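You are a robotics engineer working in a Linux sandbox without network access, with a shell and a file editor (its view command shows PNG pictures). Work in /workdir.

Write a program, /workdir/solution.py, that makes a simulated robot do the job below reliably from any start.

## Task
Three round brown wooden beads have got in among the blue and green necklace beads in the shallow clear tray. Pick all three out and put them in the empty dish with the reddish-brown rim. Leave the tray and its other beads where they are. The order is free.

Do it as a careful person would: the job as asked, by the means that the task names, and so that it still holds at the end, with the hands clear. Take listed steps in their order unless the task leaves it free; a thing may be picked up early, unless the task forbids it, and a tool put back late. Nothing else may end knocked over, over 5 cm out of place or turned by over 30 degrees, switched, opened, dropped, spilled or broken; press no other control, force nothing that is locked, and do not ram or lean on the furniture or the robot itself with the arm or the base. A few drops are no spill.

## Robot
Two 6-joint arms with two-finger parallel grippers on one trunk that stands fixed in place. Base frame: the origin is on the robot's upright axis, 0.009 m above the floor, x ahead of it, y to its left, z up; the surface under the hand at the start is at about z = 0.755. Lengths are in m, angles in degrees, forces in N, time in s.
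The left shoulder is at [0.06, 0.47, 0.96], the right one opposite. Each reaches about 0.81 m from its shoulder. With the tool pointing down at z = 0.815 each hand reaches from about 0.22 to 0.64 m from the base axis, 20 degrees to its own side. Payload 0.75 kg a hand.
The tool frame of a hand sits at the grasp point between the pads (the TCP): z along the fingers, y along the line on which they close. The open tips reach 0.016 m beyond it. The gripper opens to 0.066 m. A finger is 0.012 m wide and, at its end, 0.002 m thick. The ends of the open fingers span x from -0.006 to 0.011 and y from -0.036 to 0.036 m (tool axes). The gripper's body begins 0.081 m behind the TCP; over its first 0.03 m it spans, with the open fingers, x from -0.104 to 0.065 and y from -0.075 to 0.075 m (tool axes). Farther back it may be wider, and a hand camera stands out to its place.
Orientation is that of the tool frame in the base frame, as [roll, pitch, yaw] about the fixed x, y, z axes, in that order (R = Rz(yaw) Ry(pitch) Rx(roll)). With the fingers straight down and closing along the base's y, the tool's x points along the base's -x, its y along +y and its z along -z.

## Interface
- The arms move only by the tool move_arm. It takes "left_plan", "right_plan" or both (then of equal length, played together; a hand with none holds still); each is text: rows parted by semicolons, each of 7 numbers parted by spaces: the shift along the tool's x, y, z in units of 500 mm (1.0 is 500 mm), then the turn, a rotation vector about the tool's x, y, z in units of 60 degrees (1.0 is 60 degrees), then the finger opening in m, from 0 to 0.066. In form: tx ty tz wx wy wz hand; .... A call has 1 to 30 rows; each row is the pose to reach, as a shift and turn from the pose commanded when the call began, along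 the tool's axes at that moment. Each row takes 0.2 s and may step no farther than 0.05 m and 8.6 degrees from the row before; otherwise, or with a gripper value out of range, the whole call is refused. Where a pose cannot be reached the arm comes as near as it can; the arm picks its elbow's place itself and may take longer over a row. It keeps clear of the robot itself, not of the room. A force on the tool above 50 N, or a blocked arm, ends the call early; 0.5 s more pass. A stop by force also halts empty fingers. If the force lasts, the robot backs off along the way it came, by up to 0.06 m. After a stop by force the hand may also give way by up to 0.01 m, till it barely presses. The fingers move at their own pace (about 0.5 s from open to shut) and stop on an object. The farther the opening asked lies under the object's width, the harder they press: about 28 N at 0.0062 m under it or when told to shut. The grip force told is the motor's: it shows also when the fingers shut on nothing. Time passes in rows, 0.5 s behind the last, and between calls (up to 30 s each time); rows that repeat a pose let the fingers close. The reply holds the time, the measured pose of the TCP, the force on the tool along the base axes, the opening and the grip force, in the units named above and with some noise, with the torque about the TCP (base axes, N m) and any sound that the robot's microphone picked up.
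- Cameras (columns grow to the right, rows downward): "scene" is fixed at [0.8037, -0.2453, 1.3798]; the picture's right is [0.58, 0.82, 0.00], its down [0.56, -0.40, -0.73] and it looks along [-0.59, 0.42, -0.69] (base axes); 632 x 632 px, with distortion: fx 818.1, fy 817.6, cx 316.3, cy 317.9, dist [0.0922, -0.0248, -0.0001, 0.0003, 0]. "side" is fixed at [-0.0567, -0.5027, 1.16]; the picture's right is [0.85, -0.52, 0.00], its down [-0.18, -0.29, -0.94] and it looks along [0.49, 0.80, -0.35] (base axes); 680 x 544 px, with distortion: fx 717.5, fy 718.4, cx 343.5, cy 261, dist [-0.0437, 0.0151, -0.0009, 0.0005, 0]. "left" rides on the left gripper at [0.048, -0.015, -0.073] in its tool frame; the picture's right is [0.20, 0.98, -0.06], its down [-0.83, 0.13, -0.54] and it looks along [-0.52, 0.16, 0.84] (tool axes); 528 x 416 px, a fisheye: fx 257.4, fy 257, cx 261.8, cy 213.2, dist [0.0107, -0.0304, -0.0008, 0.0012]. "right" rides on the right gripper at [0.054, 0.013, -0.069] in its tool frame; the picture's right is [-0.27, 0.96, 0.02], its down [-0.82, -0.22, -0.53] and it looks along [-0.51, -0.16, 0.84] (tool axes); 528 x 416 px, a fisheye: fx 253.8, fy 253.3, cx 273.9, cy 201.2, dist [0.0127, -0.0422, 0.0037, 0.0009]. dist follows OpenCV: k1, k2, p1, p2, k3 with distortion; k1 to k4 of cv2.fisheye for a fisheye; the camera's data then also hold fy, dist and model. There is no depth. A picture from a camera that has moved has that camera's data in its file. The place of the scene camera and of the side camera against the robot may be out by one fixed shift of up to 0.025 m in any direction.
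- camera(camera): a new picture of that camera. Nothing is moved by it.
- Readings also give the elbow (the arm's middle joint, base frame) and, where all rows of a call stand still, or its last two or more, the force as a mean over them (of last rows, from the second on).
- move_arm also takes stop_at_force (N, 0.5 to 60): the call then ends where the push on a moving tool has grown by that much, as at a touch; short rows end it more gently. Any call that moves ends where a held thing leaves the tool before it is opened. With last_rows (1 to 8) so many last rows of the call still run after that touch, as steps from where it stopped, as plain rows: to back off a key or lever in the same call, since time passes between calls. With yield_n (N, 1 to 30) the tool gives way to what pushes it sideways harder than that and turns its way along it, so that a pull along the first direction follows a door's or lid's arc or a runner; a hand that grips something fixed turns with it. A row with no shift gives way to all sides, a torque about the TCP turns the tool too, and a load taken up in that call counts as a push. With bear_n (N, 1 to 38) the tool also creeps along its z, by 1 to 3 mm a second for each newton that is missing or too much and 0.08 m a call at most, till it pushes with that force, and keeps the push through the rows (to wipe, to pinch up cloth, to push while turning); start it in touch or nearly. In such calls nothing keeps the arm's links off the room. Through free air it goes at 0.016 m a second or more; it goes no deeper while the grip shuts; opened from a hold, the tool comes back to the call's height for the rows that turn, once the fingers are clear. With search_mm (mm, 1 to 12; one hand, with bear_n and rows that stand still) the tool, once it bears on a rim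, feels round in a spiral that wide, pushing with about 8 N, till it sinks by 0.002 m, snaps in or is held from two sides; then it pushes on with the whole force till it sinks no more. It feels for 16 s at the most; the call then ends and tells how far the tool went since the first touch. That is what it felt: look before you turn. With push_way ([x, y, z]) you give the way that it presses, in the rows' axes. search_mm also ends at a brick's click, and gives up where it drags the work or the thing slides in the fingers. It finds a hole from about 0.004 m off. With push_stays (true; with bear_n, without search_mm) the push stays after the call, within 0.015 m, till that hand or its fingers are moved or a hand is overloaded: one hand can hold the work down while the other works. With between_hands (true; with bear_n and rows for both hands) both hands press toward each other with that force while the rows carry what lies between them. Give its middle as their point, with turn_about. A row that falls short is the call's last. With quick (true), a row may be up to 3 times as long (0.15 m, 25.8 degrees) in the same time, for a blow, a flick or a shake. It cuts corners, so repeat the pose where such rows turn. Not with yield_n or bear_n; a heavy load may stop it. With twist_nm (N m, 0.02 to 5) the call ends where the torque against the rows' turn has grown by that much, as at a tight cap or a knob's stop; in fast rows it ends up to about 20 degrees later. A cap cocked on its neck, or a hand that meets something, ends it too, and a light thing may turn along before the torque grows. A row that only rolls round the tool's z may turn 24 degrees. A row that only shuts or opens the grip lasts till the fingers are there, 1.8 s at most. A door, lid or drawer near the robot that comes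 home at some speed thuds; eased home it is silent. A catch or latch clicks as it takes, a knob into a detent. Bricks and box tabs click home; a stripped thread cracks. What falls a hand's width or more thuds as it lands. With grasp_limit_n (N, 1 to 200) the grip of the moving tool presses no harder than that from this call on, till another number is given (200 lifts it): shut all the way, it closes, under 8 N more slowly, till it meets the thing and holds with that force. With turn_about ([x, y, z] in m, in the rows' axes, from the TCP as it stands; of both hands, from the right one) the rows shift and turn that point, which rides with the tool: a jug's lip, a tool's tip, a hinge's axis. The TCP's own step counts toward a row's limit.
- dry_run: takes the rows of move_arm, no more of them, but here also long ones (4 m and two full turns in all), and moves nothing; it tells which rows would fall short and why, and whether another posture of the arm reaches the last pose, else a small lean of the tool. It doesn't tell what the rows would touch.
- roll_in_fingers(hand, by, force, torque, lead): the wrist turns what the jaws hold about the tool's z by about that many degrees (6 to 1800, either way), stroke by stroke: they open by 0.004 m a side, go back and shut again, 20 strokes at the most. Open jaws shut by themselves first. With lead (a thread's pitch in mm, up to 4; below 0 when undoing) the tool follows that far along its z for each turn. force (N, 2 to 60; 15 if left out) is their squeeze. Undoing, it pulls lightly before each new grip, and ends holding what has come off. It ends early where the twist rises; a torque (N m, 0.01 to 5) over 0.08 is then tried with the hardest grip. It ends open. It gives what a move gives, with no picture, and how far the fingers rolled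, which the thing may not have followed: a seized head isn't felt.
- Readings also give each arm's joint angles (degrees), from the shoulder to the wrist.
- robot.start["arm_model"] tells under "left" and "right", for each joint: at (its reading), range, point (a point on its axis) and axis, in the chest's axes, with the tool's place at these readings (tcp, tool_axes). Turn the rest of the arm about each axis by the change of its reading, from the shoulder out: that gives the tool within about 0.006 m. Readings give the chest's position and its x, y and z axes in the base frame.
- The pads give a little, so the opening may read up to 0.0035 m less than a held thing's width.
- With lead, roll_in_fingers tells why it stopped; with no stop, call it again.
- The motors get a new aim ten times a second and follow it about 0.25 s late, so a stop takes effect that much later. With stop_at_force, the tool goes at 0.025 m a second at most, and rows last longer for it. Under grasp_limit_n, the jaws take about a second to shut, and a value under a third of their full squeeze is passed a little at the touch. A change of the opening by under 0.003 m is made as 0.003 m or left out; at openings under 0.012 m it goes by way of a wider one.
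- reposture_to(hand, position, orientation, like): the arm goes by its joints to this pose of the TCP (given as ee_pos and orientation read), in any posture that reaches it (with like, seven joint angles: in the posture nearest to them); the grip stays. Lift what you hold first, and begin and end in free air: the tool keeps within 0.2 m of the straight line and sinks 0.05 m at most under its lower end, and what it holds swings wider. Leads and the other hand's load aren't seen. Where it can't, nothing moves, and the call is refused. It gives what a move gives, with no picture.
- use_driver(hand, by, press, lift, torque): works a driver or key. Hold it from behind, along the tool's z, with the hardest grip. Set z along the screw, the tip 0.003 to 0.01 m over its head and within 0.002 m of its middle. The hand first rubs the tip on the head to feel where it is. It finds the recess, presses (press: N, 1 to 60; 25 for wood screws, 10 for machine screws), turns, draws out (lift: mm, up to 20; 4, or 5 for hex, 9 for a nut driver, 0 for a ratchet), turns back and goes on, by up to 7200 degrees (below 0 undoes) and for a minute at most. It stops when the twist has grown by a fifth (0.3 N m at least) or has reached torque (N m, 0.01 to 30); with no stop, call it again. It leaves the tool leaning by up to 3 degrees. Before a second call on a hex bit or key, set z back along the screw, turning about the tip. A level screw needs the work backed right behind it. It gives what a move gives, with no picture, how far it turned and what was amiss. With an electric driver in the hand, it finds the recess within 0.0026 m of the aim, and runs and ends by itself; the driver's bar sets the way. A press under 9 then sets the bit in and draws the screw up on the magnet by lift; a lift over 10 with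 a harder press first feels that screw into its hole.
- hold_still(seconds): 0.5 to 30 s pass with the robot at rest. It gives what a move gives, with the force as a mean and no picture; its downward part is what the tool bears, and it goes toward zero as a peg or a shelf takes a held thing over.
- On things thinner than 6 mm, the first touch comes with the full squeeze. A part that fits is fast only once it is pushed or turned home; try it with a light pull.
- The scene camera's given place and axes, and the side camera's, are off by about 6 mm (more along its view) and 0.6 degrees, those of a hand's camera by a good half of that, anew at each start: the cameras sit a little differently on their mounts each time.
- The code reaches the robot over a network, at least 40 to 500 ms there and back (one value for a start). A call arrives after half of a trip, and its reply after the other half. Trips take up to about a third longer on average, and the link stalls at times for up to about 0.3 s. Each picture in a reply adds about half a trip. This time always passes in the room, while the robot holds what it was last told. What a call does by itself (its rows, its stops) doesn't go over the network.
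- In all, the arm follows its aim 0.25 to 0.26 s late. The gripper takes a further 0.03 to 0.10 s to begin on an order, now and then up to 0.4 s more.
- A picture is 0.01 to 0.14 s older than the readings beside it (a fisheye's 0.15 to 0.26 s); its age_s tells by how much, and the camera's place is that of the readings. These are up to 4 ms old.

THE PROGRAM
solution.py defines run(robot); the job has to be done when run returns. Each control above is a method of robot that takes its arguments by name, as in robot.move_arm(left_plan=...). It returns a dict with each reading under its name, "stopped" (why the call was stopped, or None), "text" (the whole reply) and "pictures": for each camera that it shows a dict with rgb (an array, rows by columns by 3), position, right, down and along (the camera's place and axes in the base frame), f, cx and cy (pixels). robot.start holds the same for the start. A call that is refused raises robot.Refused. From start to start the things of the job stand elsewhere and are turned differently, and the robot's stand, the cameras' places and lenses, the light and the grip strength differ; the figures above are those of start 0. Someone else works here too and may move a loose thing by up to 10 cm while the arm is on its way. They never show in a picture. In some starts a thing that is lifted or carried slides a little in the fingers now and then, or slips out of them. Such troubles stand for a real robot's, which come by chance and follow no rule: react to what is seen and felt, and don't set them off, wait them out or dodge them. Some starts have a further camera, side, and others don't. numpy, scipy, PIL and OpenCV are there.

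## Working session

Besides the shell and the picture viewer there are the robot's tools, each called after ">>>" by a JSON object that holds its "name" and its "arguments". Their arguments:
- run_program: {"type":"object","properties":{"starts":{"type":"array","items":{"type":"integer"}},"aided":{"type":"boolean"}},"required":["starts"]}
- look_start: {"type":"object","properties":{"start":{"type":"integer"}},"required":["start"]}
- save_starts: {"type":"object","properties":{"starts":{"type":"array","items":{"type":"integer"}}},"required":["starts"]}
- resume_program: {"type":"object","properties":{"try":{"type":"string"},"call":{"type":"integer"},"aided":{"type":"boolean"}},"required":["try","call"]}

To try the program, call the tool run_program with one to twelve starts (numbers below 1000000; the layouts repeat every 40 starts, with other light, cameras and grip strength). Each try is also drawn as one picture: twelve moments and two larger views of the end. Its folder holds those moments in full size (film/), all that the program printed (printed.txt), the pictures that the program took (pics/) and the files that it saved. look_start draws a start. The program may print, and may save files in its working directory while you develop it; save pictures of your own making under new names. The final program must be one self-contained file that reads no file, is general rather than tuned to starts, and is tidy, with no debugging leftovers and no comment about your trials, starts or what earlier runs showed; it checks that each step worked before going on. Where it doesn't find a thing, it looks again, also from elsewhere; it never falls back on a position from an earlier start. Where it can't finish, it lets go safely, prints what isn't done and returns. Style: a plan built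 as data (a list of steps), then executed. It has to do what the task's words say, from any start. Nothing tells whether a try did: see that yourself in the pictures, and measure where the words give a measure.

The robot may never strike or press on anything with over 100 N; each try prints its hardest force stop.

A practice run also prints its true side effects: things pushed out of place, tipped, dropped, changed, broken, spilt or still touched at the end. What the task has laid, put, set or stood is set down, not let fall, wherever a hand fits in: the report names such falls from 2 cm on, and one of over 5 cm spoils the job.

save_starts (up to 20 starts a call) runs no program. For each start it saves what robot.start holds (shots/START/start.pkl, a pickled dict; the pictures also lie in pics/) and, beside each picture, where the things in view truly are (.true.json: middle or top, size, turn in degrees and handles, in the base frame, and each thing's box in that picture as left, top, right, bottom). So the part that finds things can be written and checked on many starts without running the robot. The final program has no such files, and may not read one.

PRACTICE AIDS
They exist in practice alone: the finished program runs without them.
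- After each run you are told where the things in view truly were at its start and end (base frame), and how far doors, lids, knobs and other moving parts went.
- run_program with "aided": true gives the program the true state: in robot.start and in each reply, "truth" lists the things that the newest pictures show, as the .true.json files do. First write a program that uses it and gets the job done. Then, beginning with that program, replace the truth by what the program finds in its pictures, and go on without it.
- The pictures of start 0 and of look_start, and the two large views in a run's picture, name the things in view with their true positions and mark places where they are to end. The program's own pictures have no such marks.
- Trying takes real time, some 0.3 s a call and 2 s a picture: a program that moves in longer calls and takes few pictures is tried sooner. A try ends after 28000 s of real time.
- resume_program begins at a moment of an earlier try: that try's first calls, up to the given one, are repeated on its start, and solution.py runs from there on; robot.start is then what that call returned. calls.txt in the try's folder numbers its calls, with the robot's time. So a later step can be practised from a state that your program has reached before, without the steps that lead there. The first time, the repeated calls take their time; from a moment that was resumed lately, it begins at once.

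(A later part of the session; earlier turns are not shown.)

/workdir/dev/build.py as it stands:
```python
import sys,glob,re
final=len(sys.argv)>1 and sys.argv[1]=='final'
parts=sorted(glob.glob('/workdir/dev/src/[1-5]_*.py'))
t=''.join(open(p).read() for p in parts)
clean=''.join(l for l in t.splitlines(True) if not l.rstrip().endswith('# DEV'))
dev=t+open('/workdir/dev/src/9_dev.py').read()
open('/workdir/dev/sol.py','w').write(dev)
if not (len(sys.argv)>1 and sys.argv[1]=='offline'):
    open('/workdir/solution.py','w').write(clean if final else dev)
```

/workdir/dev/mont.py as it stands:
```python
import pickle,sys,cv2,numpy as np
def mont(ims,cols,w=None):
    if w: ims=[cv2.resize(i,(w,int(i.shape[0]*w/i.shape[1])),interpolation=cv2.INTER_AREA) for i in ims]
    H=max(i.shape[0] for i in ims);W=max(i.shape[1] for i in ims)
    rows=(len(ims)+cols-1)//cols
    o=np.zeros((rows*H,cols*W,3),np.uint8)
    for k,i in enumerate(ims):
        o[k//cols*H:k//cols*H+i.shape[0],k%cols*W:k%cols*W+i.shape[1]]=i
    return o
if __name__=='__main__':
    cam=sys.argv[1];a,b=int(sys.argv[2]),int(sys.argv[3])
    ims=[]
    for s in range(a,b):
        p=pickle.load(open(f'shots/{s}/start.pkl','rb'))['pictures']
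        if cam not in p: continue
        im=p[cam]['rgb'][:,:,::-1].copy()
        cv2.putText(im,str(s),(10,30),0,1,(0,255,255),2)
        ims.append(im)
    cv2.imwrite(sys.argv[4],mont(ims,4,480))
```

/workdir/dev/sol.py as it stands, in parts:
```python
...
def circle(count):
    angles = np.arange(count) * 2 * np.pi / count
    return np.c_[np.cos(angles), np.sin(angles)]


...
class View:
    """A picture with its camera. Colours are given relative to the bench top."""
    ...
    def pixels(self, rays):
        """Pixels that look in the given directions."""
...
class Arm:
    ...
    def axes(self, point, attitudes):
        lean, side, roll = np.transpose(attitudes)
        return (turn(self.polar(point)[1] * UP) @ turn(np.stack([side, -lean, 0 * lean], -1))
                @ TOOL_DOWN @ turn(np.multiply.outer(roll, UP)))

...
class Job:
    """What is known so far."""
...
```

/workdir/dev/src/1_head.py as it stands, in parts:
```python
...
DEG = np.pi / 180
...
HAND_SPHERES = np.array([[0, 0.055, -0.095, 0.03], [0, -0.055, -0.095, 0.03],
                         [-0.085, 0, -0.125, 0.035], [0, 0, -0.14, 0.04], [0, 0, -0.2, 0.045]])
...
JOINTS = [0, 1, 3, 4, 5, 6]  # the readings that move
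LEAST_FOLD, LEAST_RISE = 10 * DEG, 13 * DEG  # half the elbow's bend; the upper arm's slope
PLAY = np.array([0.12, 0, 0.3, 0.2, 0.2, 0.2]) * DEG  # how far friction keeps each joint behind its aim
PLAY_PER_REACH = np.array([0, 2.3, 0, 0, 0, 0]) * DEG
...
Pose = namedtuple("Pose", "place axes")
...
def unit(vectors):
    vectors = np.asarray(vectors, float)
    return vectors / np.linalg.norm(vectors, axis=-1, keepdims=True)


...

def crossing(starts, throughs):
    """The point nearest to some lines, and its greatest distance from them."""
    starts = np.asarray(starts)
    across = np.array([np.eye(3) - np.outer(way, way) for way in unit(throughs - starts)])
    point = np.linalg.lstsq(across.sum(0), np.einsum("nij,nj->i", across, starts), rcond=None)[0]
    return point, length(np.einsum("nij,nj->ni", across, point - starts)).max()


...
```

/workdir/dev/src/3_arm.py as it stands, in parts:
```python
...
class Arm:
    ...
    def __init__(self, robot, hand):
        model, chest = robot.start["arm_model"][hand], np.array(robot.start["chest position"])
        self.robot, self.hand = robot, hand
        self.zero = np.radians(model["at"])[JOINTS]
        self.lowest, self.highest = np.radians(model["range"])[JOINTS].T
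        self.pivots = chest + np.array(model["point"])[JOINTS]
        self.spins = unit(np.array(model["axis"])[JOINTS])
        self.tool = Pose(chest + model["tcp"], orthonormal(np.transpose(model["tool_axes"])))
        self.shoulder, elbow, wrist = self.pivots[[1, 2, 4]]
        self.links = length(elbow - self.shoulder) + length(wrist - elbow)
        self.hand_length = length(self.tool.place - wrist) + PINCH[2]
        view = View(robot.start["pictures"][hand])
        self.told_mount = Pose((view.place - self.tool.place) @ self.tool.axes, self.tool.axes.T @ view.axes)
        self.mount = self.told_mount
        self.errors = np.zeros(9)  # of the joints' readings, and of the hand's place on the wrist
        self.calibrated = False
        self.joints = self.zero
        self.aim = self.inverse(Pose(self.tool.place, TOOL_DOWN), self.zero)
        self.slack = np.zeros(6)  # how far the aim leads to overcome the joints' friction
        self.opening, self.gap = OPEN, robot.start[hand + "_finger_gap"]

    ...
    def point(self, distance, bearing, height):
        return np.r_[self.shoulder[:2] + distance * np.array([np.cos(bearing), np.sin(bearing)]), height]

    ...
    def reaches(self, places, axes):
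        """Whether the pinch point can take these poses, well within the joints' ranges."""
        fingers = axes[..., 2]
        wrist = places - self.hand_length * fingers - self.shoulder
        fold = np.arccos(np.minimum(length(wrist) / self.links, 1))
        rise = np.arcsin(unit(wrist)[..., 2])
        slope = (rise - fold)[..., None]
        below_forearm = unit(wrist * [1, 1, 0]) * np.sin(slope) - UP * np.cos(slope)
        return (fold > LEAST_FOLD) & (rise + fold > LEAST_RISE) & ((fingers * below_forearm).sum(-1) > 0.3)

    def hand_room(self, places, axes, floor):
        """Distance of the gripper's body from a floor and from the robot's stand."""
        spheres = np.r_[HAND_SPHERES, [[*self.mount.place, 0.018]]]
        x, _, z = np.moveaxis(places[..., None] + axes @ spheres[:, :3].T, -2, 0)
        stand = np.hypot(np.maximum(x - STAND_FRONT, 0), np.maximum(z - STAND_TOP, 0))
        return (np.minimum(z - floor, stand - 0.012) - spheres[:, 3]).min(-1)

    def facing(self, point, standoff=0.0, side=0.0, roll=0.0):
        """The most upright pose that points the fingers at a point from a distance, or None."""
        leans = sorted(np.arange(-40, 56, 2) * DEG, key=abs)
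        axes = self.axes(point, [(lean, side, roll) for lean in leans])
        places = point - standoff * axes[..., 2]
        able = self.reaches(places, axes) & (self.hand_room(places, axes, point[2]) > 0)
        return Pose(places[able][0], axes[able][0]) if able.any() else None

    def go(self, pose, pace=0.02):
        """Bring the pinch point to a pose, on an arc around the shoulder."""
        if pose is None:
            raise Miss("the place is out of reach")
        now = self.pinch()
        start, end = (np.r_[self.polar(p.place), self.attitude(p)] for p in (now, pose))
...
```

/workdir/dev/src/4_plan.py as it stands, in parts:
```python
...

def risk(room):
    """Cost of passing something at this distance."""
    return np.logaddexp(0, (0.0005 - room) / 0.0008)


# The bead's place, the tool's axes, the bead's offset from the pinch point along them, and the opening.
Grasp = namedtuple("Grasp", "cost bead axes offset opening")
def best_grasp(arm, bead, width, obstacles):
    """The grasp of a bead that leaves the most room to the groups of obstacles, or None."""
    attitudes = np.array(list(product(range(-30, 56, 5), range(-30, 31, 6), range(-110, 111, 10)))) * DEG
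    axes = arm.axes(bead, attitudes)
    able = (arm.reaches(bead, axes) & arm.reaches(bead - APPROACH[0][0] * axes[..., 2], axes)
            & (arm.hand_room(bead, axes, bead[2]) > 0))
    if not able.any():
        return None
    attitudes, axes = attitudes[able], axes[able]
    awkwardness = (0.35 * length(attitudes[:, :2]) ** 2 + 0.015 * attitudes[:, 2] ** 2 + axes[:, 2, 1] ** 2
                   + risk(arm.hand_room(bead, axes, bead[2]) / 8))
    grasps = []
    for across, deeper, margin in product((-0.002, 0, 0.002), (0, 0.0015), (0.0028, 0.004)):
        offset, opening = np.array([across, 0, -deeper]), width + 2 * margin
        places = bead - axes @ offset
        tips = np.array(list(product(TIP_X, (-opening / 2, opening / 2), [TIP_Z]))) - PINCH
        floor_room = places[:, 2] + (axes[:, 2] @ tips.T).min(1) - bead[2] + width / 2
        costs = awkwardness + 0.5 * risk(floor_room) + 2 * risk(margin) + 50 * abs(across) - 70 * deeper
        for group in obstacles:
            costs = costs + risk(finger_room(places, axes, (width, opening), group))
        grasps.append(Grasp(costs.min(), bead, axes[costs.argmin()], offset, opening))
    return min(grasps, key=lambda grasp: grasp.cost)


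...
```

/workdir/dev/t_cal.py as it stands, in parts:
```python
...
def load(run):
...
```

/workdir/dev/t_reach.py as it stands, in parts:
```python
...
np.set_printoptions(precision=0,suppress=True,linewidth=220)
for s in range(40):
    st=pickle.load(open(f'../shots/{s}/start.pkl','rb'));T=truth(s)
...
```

```bash
cd /workdir/dev; cat > t_hand.py <<'EOF'
import pickle,types
from sol import *
from mont import mont
ims=[]
for s in [0,7,9,21,2,13]:
    st=pickle.load(open(f'../shots/{s}/start.pkl','rb'))
    job=Job(types.SimpleNamespace(start=st))
    for cam in ['side','scene']:
      for a in job.arms[1:]:
        v=View(st['pictures'][cam]); im=st['pictures'][cam]['rgb'][:,:,::-1]
        P=lambda q: v.pixels(a.tool.place+a.tool.axes@np.array(q)-v.place)
        c=P([0,0,-.07]); k=2
        M=np.array([[k,0,200-k*c[0]],[0,k,200-k*c[1]]]); o=cv2.warpAffine(im,M,(400,400)); o=(255*(o/255.)**.6).astype(np.uint8)
        for q,col in [(a.mount.place,(0,0,255)),([.065,0,-.081],(0,255,0)),([-.104,0,-.081],(255,0,0)),([0,0,.016],(0,255,255))]:
            cv2.circle(o,tuple(np.int32(k*(P(q)-c)+200).tolist()),3,col,-1)
        ims.append(o)
cv2.imwrite('a.png',mont(ims,4))
EOF
python t_hand.py
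```

```text
(no output)
```

View /workdir/dev/a.png

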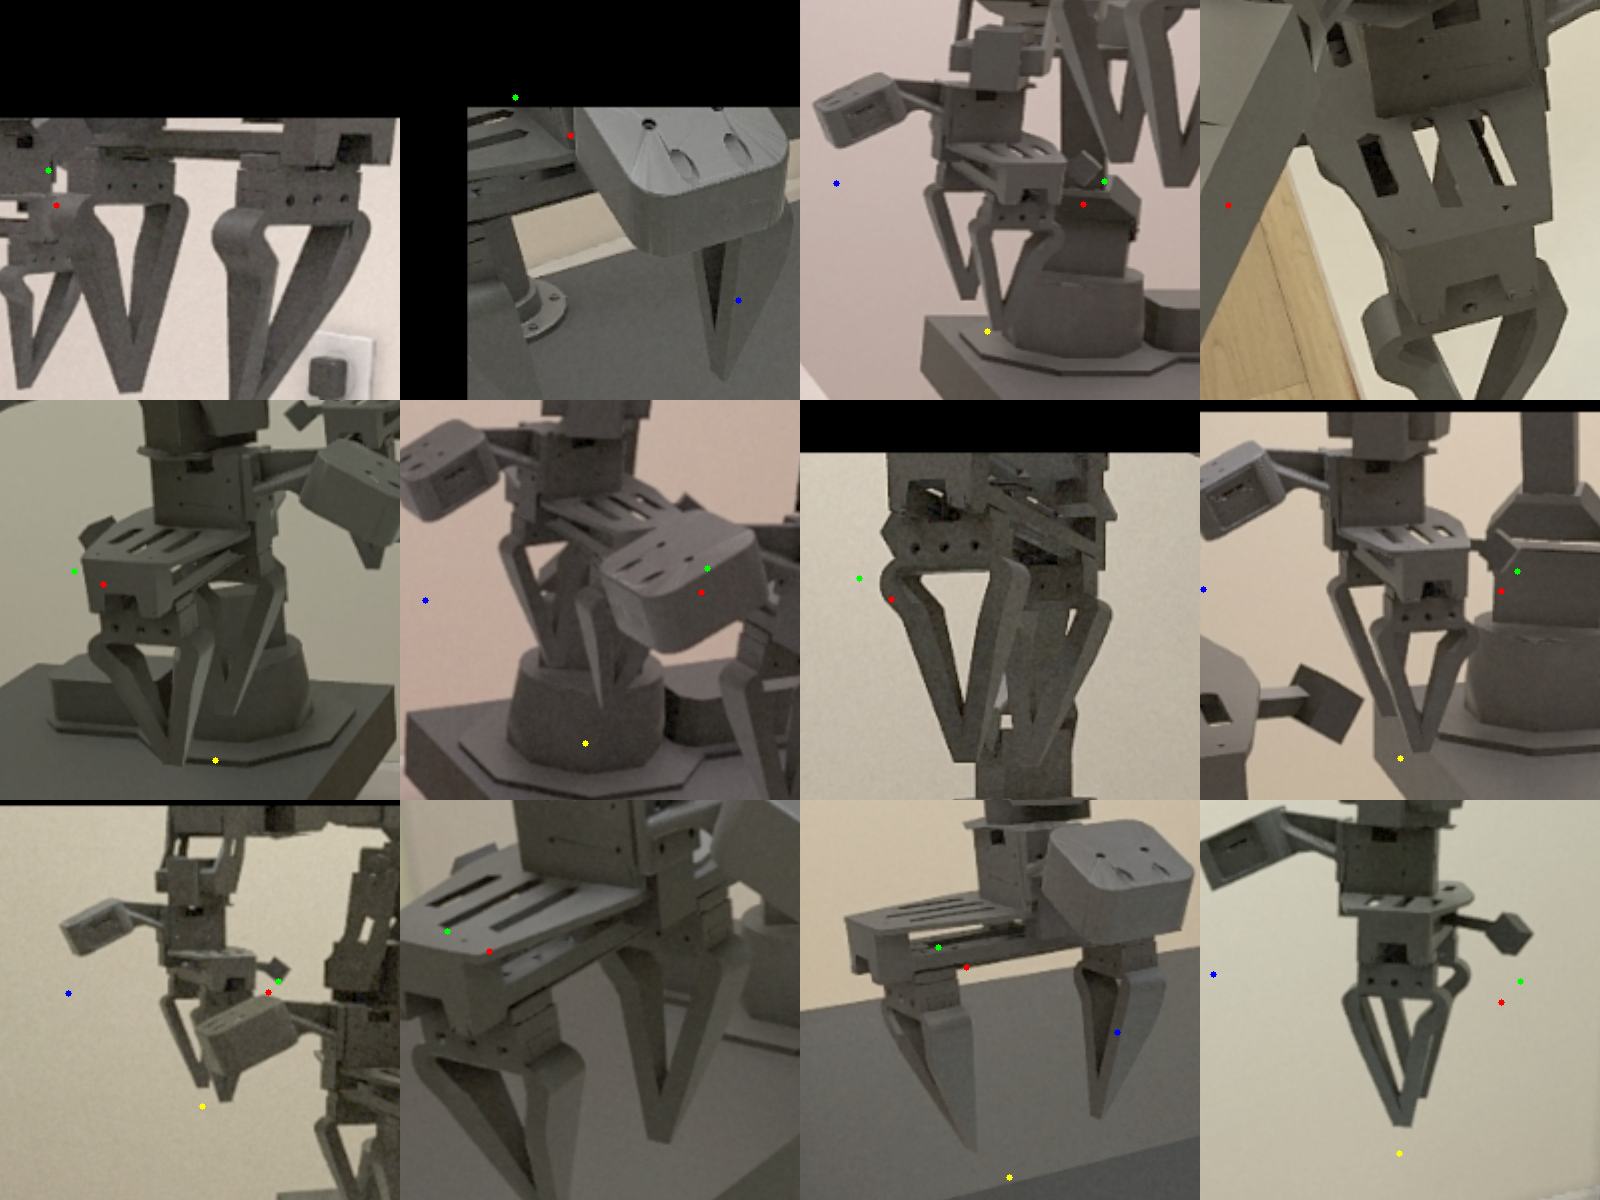

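```bash
cd /workdir/dev; python - <<'EOF'
p='/workdir/dev/src/3_arm.py'; t=open(p).read()
t=t.replace("spheres = np.r_[HAND_SPHERES, [[*self.mount.place, 0.018]]]","spheres = np.r_[HAND_SPHERES, [[*self.mount.place - 0.018 * self.mount.axes[:, 2], 0.015]]]")
a=t.index("    def facing(");b=t.index("    def go(")
t=t[:a]+'''    def facing(self, point, standoff=0.0, side=0.0, roll=0.0):
        """The pose that points the fingers at a point from a distance, as upright and as near to the
        given side lean and roll as the arm allows, or None."""
        changes = np.mgrid[-40:57:2, -24:25:6, -75:76:15].reshape(3, -1).T * DEG
        attitudes = changes + (0, side, roll)
        axes = self.axes(point, attitudes)
        places = point - standoff * axes[..., 2]
        room = self.hand_room(places, axes, point[2])
        costs = changes ** 2 @ (1, 2, 0.5) + risk(room / 8)
        costs[~self.reaches(places, axes) | (room < 0) | (np.abs(attitudes[:, 2]) > MOST_ROLL)] = np.inf
        return Pose(places[costs.argmin()], axes[costs.argmin()]) if costs.min() < np.inf else None

'''+t[b:]
t=t.replace("""        return (fold > LEAST_FOLD) & (rise + fold > LEAST_RISE) & ((fingers * below_forearm).sum(-1) > 0.3)""",
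"""        return ((fold > LEAST_FOLD) & (rise + fold > self.least_rise - self.errors[1])
                & ((fingers * below_forearm).sum(-1) > 0.3))""")
t=t.replace("""        self.hand_length =""","""        self.least_rise = np.arcsin(unit(elbow - self.shoulder)[2]) + self.zero[1] - self.highest[1] + 1.5 * DEG
        self.hand_length =""")
open(p,'w').write(t)
p='/workdir/dev/src/1_head.py'; t=open(p).read()
t=t.replace("LEAST_FOLD, LEAST_RISE = 10 * DEG, 13 * DEG  # half the elbow's bend; the upper arm's slope\n","LEAST_FOLD = 8 * DEG  # half the elbow's bend\nMOST_ROLL = 125 * DEG\n")
t=t.replace("def crossing(",'''def risk(room):
    """Cost of passing something at this distance."""
    return np.logaddexp(0, (0.0005 - room) / 0.0008)


def crossing(''')
open(p,'w').write(t)
p='/workdir/dev/src/4_plan.py'; t=open(p).read()
t=t.replace('''def risk(room):
    """Cost of passing something at this distance."""
    return np.logaddexp(0, (0.0005 - room) / 0.0008)


''','')
t=t.replace("attitudes = np.array(list(product(range(-30, 56, 5), range(-30, 31, 6), range(-110, 111, 10)))) * DEG","attitudes = np.mgrid[-28:57:4, -30:31:6, -120:121:10].reshape(3, -1).T * DEG")
t=t.replace("(0.0028, 0.004)):","(0.0017, 0.0028, 0.004)):")
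open(p,'w').write(t)
EOF
python build.py; sed -i 's/for s in range(40)/for s in [1,2,4,7,9,11,14,18,21,24,28,30,32,35]/' t_reach.py; python t_reach.py
```

```text
1 [12. 99. 10.  0.] r 0.09 [ 4. -6. 30.] r3.0 h60 | 0.11 [ 12.   6. -50.] r5.3 h52 | 0.22 [ 16.  18. -60.] r3.4 h36 1.7s
2 [18. 38. 26.  0.] r 0.30 [36.  0.  0.] r7.7 h20 | 0.99 [ 24. -12.  70.] r1.8 h38 | 1.02 [20. -0. 50.] r0.9 h45 1.2s
4 [28. 20. 99.  0.] l 0.06 [24. -6. 10.] r4.3 h40 | 0.30 [ 32. -12.  20.] r2.7 h24 | 1.39 [32.  6. 80.] r3.9 h20 0.8s
7 [32.  0. 99. 24.] l 0.44 [ 32.  12. -20.] r2.3 h25 | 0.85 [ 44.   6. -20.] r4.3 h8 | 1.87 [ 24.  -6. -10.] r-0.6 h44 1.2s
9 [36. 14. 99.  0.] l 0.52 [32. -6. 30.] r2.9 h22 | 1.13 [36.  6. 30.] r2.1 h19 | 2.16 [44. -6. 50.] r2.1 h6 0.4s
11 [16. 99. 28.  0.] r 0.43 [20.  6.  0.] r1.6 h46 | 0.57 [ 32.  18. -40.] r2.0 h16 | 0.13 [32.  0. -0.] r11.3 h25 0.9s
14 [ 0. 32. 26.  0.] l -0.02 [  8.  -0. -10.] r3.3 h58 | -0.04 [ 4. -6. 50.] r5.1 h59 | 0.01 [ 0.  6. 80.] r3.0 h63 2.5s
18 [ 0. 30. 22. -6.] l -0.04 [ 0.  0. 50.] r6.0 h65 | -0.04 [  0.   0. -20.] r3.9 h65 | 0.20 [  8. -18.  70.] r2.6 h45 4.0s
21 [  6. -12.  99.   0.] l 0.13 [ 16.  12. -40.] r3.4 h44 | 0.13 [  4. -12.  50.] r3.0 h57 | -0.00 [  8.   6. -40.] r5.2 h59 1.6s
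24 [ 0. 32. 36. -2.] l 0.14 [ 4. -6. 60.] r3.3 h63 | 0.14 [-4.  6. 60.] r3.1 h64 | 0.74 [  8. -12. -30.] r1.8 h48 3.3s
28 [26.  8.  0. 99.] l 0.18 [ 24. -12.  30.] r3.5 h32 | 0.40 [ 32. -12.  20.] r2.9 h20 | 1.70 [32. -0. 90.] r2.2 h21 1.0s
30 [26.  4. 99. 18.] l 0.16 [ 24.  18. -40.] r3.7 h27 | 0.78 [ 24.  -6. -80.] r2.9 h33 | 1.36 [32. -0. 90.] r3.8 h21 1.1s
32 [ 0. 30. 99.  0.] l -0.07 [ 0.  0. 30.] r6.3 h65 | 0.03 [-8.  6. 40.] r2.6 h63 | 1.80 [ -0. -24.  80.] r-0.1 h37 3.1s
35 [20. 36. 42.  0.] l 0.09 [28.  0. -0.] r4.9 h30 | 0.35 [16.  6. 30.] r2.8 h48 | 0.61 [ 24. -24.  50.] r1.6 h19 1.4s
```

>>> {"name": "run_program", "arguments": {"starts": [0], "aided": true}}

```text
start 0: the program ran to its end; ended at 305 s after 156 calls; force stops 0; side effects: none; picture: runs/006_start0/film.png
truly, at the start (base frame, m): wooden bead middle [0.518, 0.074, 0.765], turned -47.0 degrees; sorting dish top [0.308, 0.003, 0.759], turned -135.0 degrees; wooden bead middle [0.531, 0.112, 0.765], turned -89.0 degrees; wooden bead middle [0.562, 0.098, 0.765], turned -57.0 degrees; bead tray middle [0.527, 0.096, 0.762], turned -30.0 degrees; tare key of the scale middle [0.409, 0.364, 0.773], slid to -0.0 (shut 0.0, open 0.001); large pearl bead middle [0.512, 0.275, 0.764], turned 78.0 degrees; large pearl bead middle [0.516, 0.286, 0.764], turned 4.0 degrees; large pearl bead middle [0.519, 0.266, 0.764], turned 41.0 degrees; large pearl bead middle [0.52, 0.296, 0.764], turned 115.0 degrees; large pearl bead middle [0.523, 0.276, 0.764], turned -60.0 degrees; large pearl bead middle [0.528, 0.287, 0.764], turned 41.0 degrees; large pearl bead middle [0.53, 0.267, 0.764], turned 152.0 degrees; pearl dish middle [0.529, 0.272, 0.767], turned -33.0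 degrees; large pearl bead middle [0.532, 0.298, 0.764], turned -171.0 degrees; bead scale middle [0.446, 0.406, 0.765], turned -79.0 degrees
truly, at the end (base frame, m): wooden bead middle [0.321, -0.006, 0.768], turned 17.0 degrees; sorting dish top [0.311, 0.0, 0.759], turned -134.0 degrees; wooden bead middle [0.3, 0.015, 0.768], turned -62.0 degrees; wooden bead middle [0.286, -0.009, 0.767], turned -4.0 degrees; bead tray middle [0.527, 0.096, 0.762], turned -30.0 degrees; lid middle [0.457, 0.663, 0.941], turned -61.0 degrees; power key of the scale middle [0.396, 0.431, 0.773], slid to -0.0 (shut 0.0, open 0.001); tare key of the scale middle [0.409, 0.364, 0.773], slid to -0.0 (shut 0.0, open 0.001); bead scale middle [0.446, 0.406, 0.765], turned -79.0 degrees; bottle of distilled water middle [0.457, 0.663, 0.85], turned -61.0 degrees; chain-nose pliers middle [0.521, -0.494, 0.759], turned -29.0 degrees; arm of the pliers middle [0.519, -0.463, 0.759], turned to 0.0 degrees (shut 0.0, open 30.0); pearl bead middle [0.504, -0.299, 0.76], turned -95.0 degrees; tweezers middle [0.561, -0.38, 0.759], turned 5.0 degrees; leaf of the tweezers middle [0.554, -0.376, 0.759], turned to -0.0 degrees (shut 0.0, open 5.0); bead box middle [0.488, -0.269, 0.769], turned -95.0 degrees
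truly, parts that move: tare key of the scale slides from 0 (shut) to 1 (open) mm: -0 at the start, -0 to -0 on the way, -0 at the end; power key of the scale slides from 0 (shut) to 1 (open) mm: -0 at the start, -0 to -0 on the way, -0 at the end; leaf of the tweezers turns from 0 (shut) to 5 (open) degrees: -0 at the start, -0 to -0 on the way, -0 at the end; arm of the pliers turns from 0 (shut) to 30 (open) degrees: 0 at the start, 0 to 0 on the way, 0 at the end
.7
  lower 2.9
held gap 16.5
  lower 2.2
held gap 16.5
  lower 2.4
== let go
== confirm
ring Ring(middle=array([ 0.3131, -0.0034,  0.7794]), radius=np.float64(0.05209999999999998), score=0.8820246458053589)
ring Ring(middle=array([ 0.3126, -0.0034,  0.7794]), radius=np.float64(0.05209999999999998), score=0.8995124101638794)
dish [ 0.3126 -0.0034  0.7794] scatter 0.00
in dish Ring(middle=array([ 0.3126, -0.0034,  0.7794]), radius=np.float64(0.052100000000000125), score=0.9885637164115906) [array([0.3016, 0.0118, 0.7669]), array([ 0.3232, -0.0096,  0.7669])]
== survey
nearby [0.5681 0.0906 0.764 ]
sightings [[0], [0], [0]]
fit [[0.5672 0.0913 0.7676]] w 17.05 [-0.      0.2293 -0.9487  1.4267 -1.0286  2.9836] [ 0.0568  0.1973 -0.039 ] scatter 0.41
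tray score 0.52 small 12
== choose a grasp
grasp cost 0.92 [16. -0. 80.] [0. 0. 0.] open 20.5
room [1.4, 10.9, 1000.0]
== close in
    sight [ 0.1163  0.0392 -0.005 ] standoff 0.045 miss [-1.3777 -0.2077  0.1222] att [ 0.0256 -0.2155 -0.3676]
    sight [ 0.4084 -0.1614  0.1741] standoff 0.024 miss [-0.4653  2.5755  0.2797] att [ 0.0124 -0.244  -0.3454]
    sight [ 0.1146 -0.1407  0.1071] standoff 0.024 miss [ 0.1286 -0.3137 -0.9342] att [-0.0345 -0.2661 -0.3322]
    sight [-0.1937  0.1382 -0.1215] standoff 0.014 miss [ 0.1138 -0.3812  0.6661] att [ 0.0032 -0.2567 -0.3393]
    sight [ 0.1343 -0.2102  0.1745] standoff 0.006 miss [ 0.1935 -0.1277 -0.7332] att [ 0.0814 -0.2203 -0.3228]
    sight [ 0.0623  0.1174 -0.0858] standoff 0.0 miss [-0.0558  0.7239  0.4776] att [-0.0634 -0.2461 -0.3555]
== grip
gap 17.0
== lift
held gap 17.0
== carry
held gap 17.0
ring Ring(middle=array([ 0.3126, -0.0034,  0.7794]), radius=np.float64(0.05209999999999998), score=0.646729052066803)
== lower
held gap 17.0
  lower 2.9
held gap 17.0
  lower 2.8
held gap 17.0
  lower 2.7
== let go
== confirm
ring Ring(middle=array([ 0.3141, -0.0059,  0.7794]), radius=np.float64(0.05209999999999998), score=0.8746061325073242)
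ring Ring(middle=array([ 0.3141, -0.0039,  0.7794]), radius=np.float64(0.05209999999999998), score=0.8711840510368347)
dish [ 0.3138 -0.0046  0.7813] scatter 0.33
in dish Ring(middle=array([ 0.3138, -0.0046,  0.7813]), radius=np.float64(0.05153376562592012), score=0.9852655529975891) [array([0.3031, 0.0101, 0.7688]), array([ 0.289 , -0.0135,  0.7688]), array([ 0.3246, -0.011 ,  0.7688])]
== withdraw
Done: all three wooden beads lie in the dish.
SUMMARY calls 157 time 304.7 cpu 18 ['close in: the fingers do not settle on the bead']
```

```bash
cd /workdir/runs/006_start0; grep -v "^held" printed.txt | head -120 | cut -c1-200; python -c "
import cv2,numpy as np,glob
cv2.imwrite('/workdir/dev/a.png',np.vstack([cv2.imread(f) for f in sorted(glob.glob('survey*.jpg'))]))"
```

```text
== locate
rings [(array([0.314, 0.   , 0.795]), 0.81), (array([ 0.314, -0.008,  0.795]), 0.47), (array([0.296, 0.042, 0.795]), 0.36), (array([0.31 , 0.   , 0.795]), 0.56)]
group [0.5343 0.0957 0.78  ] dish Ring(middle=array([0.314, 0.   , 0.795]), radius=np.float64(0.052399999999999995), score=0.8051779270172119)
== choose the arm
arm left [np.float64(0.06), np.float64(0.72)]
== calibrate
nearby [0.5435 0.1002 0.752 ]
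nearby [0.5409 0.0992 0.756 ]
finger fits [[ 1.6717  0.1097  0.579  -2.0105  2.6655 -3.2709]
 [ 1.7099  0.2826  0.522  -0.7659  2.3883 -2.1779]]
sightings [[0, 1, 2], [1, 0, 2], [0, 2, 1], [0, 1, 2], [1, 0, 2], [0, 2, 1]]
fit [[0.5358 0.1061 0.767 ]
 [0.5223 0.0683 0.7671]
 [0.5668 0.0912 0.767 ]] w 17.14 [-0.      0.2293 -0.9487  1.4267 -1.0286  2.9836] [ 0.0568  0.1973 -0.039 ] scatter 0.28
== inspect the dish
ring Ring(middle=array([ 0.311 , -0.0015,  0.782 ]), radius=np.float64(0.05119999999999998), score=0.8706811666488647)
ring Ring(middle=array([ 0.3095, -0.001 ,  0.782 ]), radius=np.float64(0.05119999999999998), score=0.8528029918670654)
dish [ 0.3108 -0.0016  0.7794] scatter 0.15
in dish Ring(middle=array([ 0.3108, -0.0016,  0.7794]), radius=np.float64(0.051976166699084225), score=0.9848953485488892) []
== survey
nearby [0.5439 0.0873 0.76  ]
sightings [[0, 1, 2], [1, 0, 2], [1, 2, 0]]
fit [[0.5223 0.0684 0.7671]
 [0.5359 0.1062 0.7671]
 [0.5669 0.0916 0.7672]] w 17.09 [-0.      0.2293 -0.9487  1.4267 -1.0286  2.9836] [ 0.0568  0.1973 -0.039 ] scatter 0.28
tray score 0.49 small 13
== choose a grasp
grasp cost 0.44 [  8. -18.  80.] [0. 0. 0.] open 25.1
grasp cost 0.53 [ 4. -0. 50.] [2. 0. 0.] open 25.1
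grasp cost 0.90 [16.  0. 80.] [0. 0. 0.] open 20.5
room [2.1, 1.9, 1000.0]
== close in
    sight [ 0.6958 -0.1577 -0.0235] standoff 0.045 miss [-2.1754  3.0119 -3.6846] att [-0.405  -0.2761  0.4597]
    sight [ 0.0946  0.6489 -0.5966] standoff 0.024 miss [ 0.5098 -0.6801  2.7041] att [-0.3422 -0.2461  0.3218]
    sight [-0.3302 -0.7977  0.8806] standoff 0.014 miss [-0.8167  2.1159 -1.8004] att [-0.8189 -0.3396  0.1502]
    sight [ 0.0103 -0.1941  0.178 ] standoff 0.014 miss [ 0.6028 -2.0585  1.3165] att [-0.299  -0.2888 -0.1721]
    sight [-0.1015  0.7597 -0.6815] standoff 0.014 miss [ 2.2361 -1.4366  1.3963] att [-0.1807 -0.0379 -0.1509]
    sight [ 0.3236 -0.4893  0.3939] standoff 0.014 miss [-1.8591 -0.0108  0.1866] att [ 0.0736 -0.169  -0.1007]
    sight [ 0.0131  0.1947 -0.1859] standoff 0.014 miss [ 1.1119 -1.6986  2.7251] att [ 0.2351 -0.136   0.1134]
    sight [-0.2901 -0.1472  0.2321] standoff 0.014 miss [-1.6089  1.3442 -3.7289] att [ 0.1047 -0.2898  0.3762]
close in: the fingers do not settle on the bead
== back off
== survey
nearby [0.5441 0.0877 0.76  ]
sightings [[0, 1, 2], [1, 0, 2], [1, 2, 0]]
fit [[0.5223 0.0684 0.7675]
 [0.5358 0.1061 0.7673]
 [0.5668 0.0915 0.7675]] w 16.98 [-0.      0.2293 -0.9487  1.4267 -1.0286  2.9836] [ 0.0568  0.1973 -0.039 ] scatter 0.47
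tray score 0.49 small 14
== choose a grasp
grasp cost 0.45 [  8. -18.  80.] [0. 0. 0.] open 25.0
grasp cost 0.55 [  4.  24. -60.] [2. 0. 0.] open 25.0
grasp cost 0.89 [16. -0. 80.] [0. 0. 0.] open 20.4
room [2.2, 1.9, 1000.0]
== close in
    sight [ 0.4304 -0.3845  0.2193] standoff 0.045 miss [-1.0927  0.7166 -2.0058] att [ 0.1978 -0.1353  0.1955]
    sight [ 0.1071  0.2633 -0.2683] standoff 0.024 miss [-0.0079  1.0112 -0.2569] att [-0.281  -0.1666  0.2241]
    sight [-0.0579  0.0385 -0.0217] standoff 0.014 miss [-0.6169  0.5043  0.5168] att [-0.2638 -0.2191  0.207 ]
    sight [ 0.1458 -0.1358  0.0961] standoff 0.006 miss [ 0.2961 -0.6684 -0.4869] att [-0.2103 -0.2346  0.1662]
    sight [-0.094   0.1292 -0.1125] standoff 0.0 miss [ 0.2059 -0.3682  0.9267] att [ 0.1374 -0.3129  0.262 ]
== grip
gap 16.5
== lift
== carry
ring Ring(middle=array([ 0.3108, -0.0016,  0.7794]), radius=np.float64(0.05209999999999998), score=0.6866408586502075)
== lower
  lower 5.5
  lower 3.5
  lower 1.8
  lower 1.9
  lower 1.8
== let go
== confirm
ring Ring(middle=array([ 0.3113, -0.0026,  0.7794]), radius=np.float64(0.05209999999999998), score=0.8821038007736206)
ring Ring(middle=array([ 0.3118, -0.0031,  0.7794]), radius=np.float64(0.05209999999999998), score=0.8921476602554321)
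dish [ 0.3121 -0.0034  0.7794] scatter 0.35
in dish Ring(middle=array([ 0.3121, -0.0034,  0.7794]), radius=np.float64(0.05209430846935565), score=0.9872652292251587) [array([ 0.3228, -0.0091,  0.7669])]
== survey
nearby [0.5545 0.0977 0.76  ]
sightings [[0, 1], [0, 1], [0, 1]]
fit [[0.5358 0.1062 0.7677]
 [0.5666 0.0914 0.7679]] w 17.07 [-0.      0.2293 -0.9487  1.4267 -1.0286  2.9836] [ 0.0568  0.1973 -0.039 ] scatter 0.53
tray score 0.52 small 14
== choose a grasp
grasp cost 0.47 [ 4.  6. 50.] [2. 0. 0.] open 25.1
grasp cost 0.97 [16. -0. 80.] [0. 0. 0.] open 20.5
room [3.3, 1.5, 7.7]
== close in
    sight [-0.25   -0.3787  0.0514] standoff 0.045 miss [-0.3849 -0.5031  0.7206] att [ 0.3891 -0.1706 -0.0893]
    sight [0.4582 0.2474 0.0322] standoff 0.024 miss [-1.2883  0.6671  0.7534] att [ 0.2411 -0.2888  0.1717]
    sight [ 0.2693  0.2375 -0.0197] standoff 0.014 miss [-0.343   0.8682 -1.7593] att [-0.0176 -0.4976  0.1615]
    sight [-0.3887  0.2004 -0.1992] standoff 0.006 miss [ 0.442  -0.0478 -0.748 ] att [-0.0625 -0.5462  0.2435]
    sight [-0.0834  0.0062 -0.0293] standoff 0.0 miss [-0.1391  0.9478 -1.4991] att [ 0.1226 -0.3449 -0.0625]
    sight [ 0.2187 -0.2073  0.1661] standoff 0.0 miss [-0.2986  0.7998 -0.882 ] att [-0.218  -0.1725 -0.0916]
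== grip
gap 16.7
== lift
== carry
ring Ring(middle=array([ 0.3121, -0.0034,  0.7794]), radius=np.float64(0.05209999999999998), score=0.5944799184799194)
== lower
  lower 7.2
  lower 4.9
  lower 4.0
  lower 2.9
  lower 2.2
  lower 2.4
== let go
== confirm
ring Ring(middle=array([ 0.3131, -0.0034,  0.7794]), radius=np.float64(0.05209999999999998), score=0.8820246458053589)
ring Ring(middle=array([ 0.3126, -0.0034,  0.7794]), radius=np.float64(0.05209999999999998), score=0.8995124101638794)
dish [ 0.3126 -0.0034  0.7794] scatter 0.00
in dish Ring(middle=array([ 0.3126, -0.0034,  0.7794]), radius=np.float64(0.052100000000000125), score=0.9885637164115906) [array([0.3016, 0.0118, 0.7669]), array([ 0.3232, -0.0096,  0.7669])]
== survey
nearby [0.5681 0.0906 0.764 ]
sightings [[0], [0], [0]]
fit [[0.5672 0.0913 0.7676]] w 17.05 [-0.      0.2293 -0.9487  1.4267 -1.0286  2.9836] [ 0.0568  0.1973 -0.039 ] scatter 0.41
tray score 0.52 small 12
== choose a grasp
grasp cost 0.92 [16. -0. 80.] [0. 0. 0.] open 20.5
room [1.4, 10.9, 1000.0]
```

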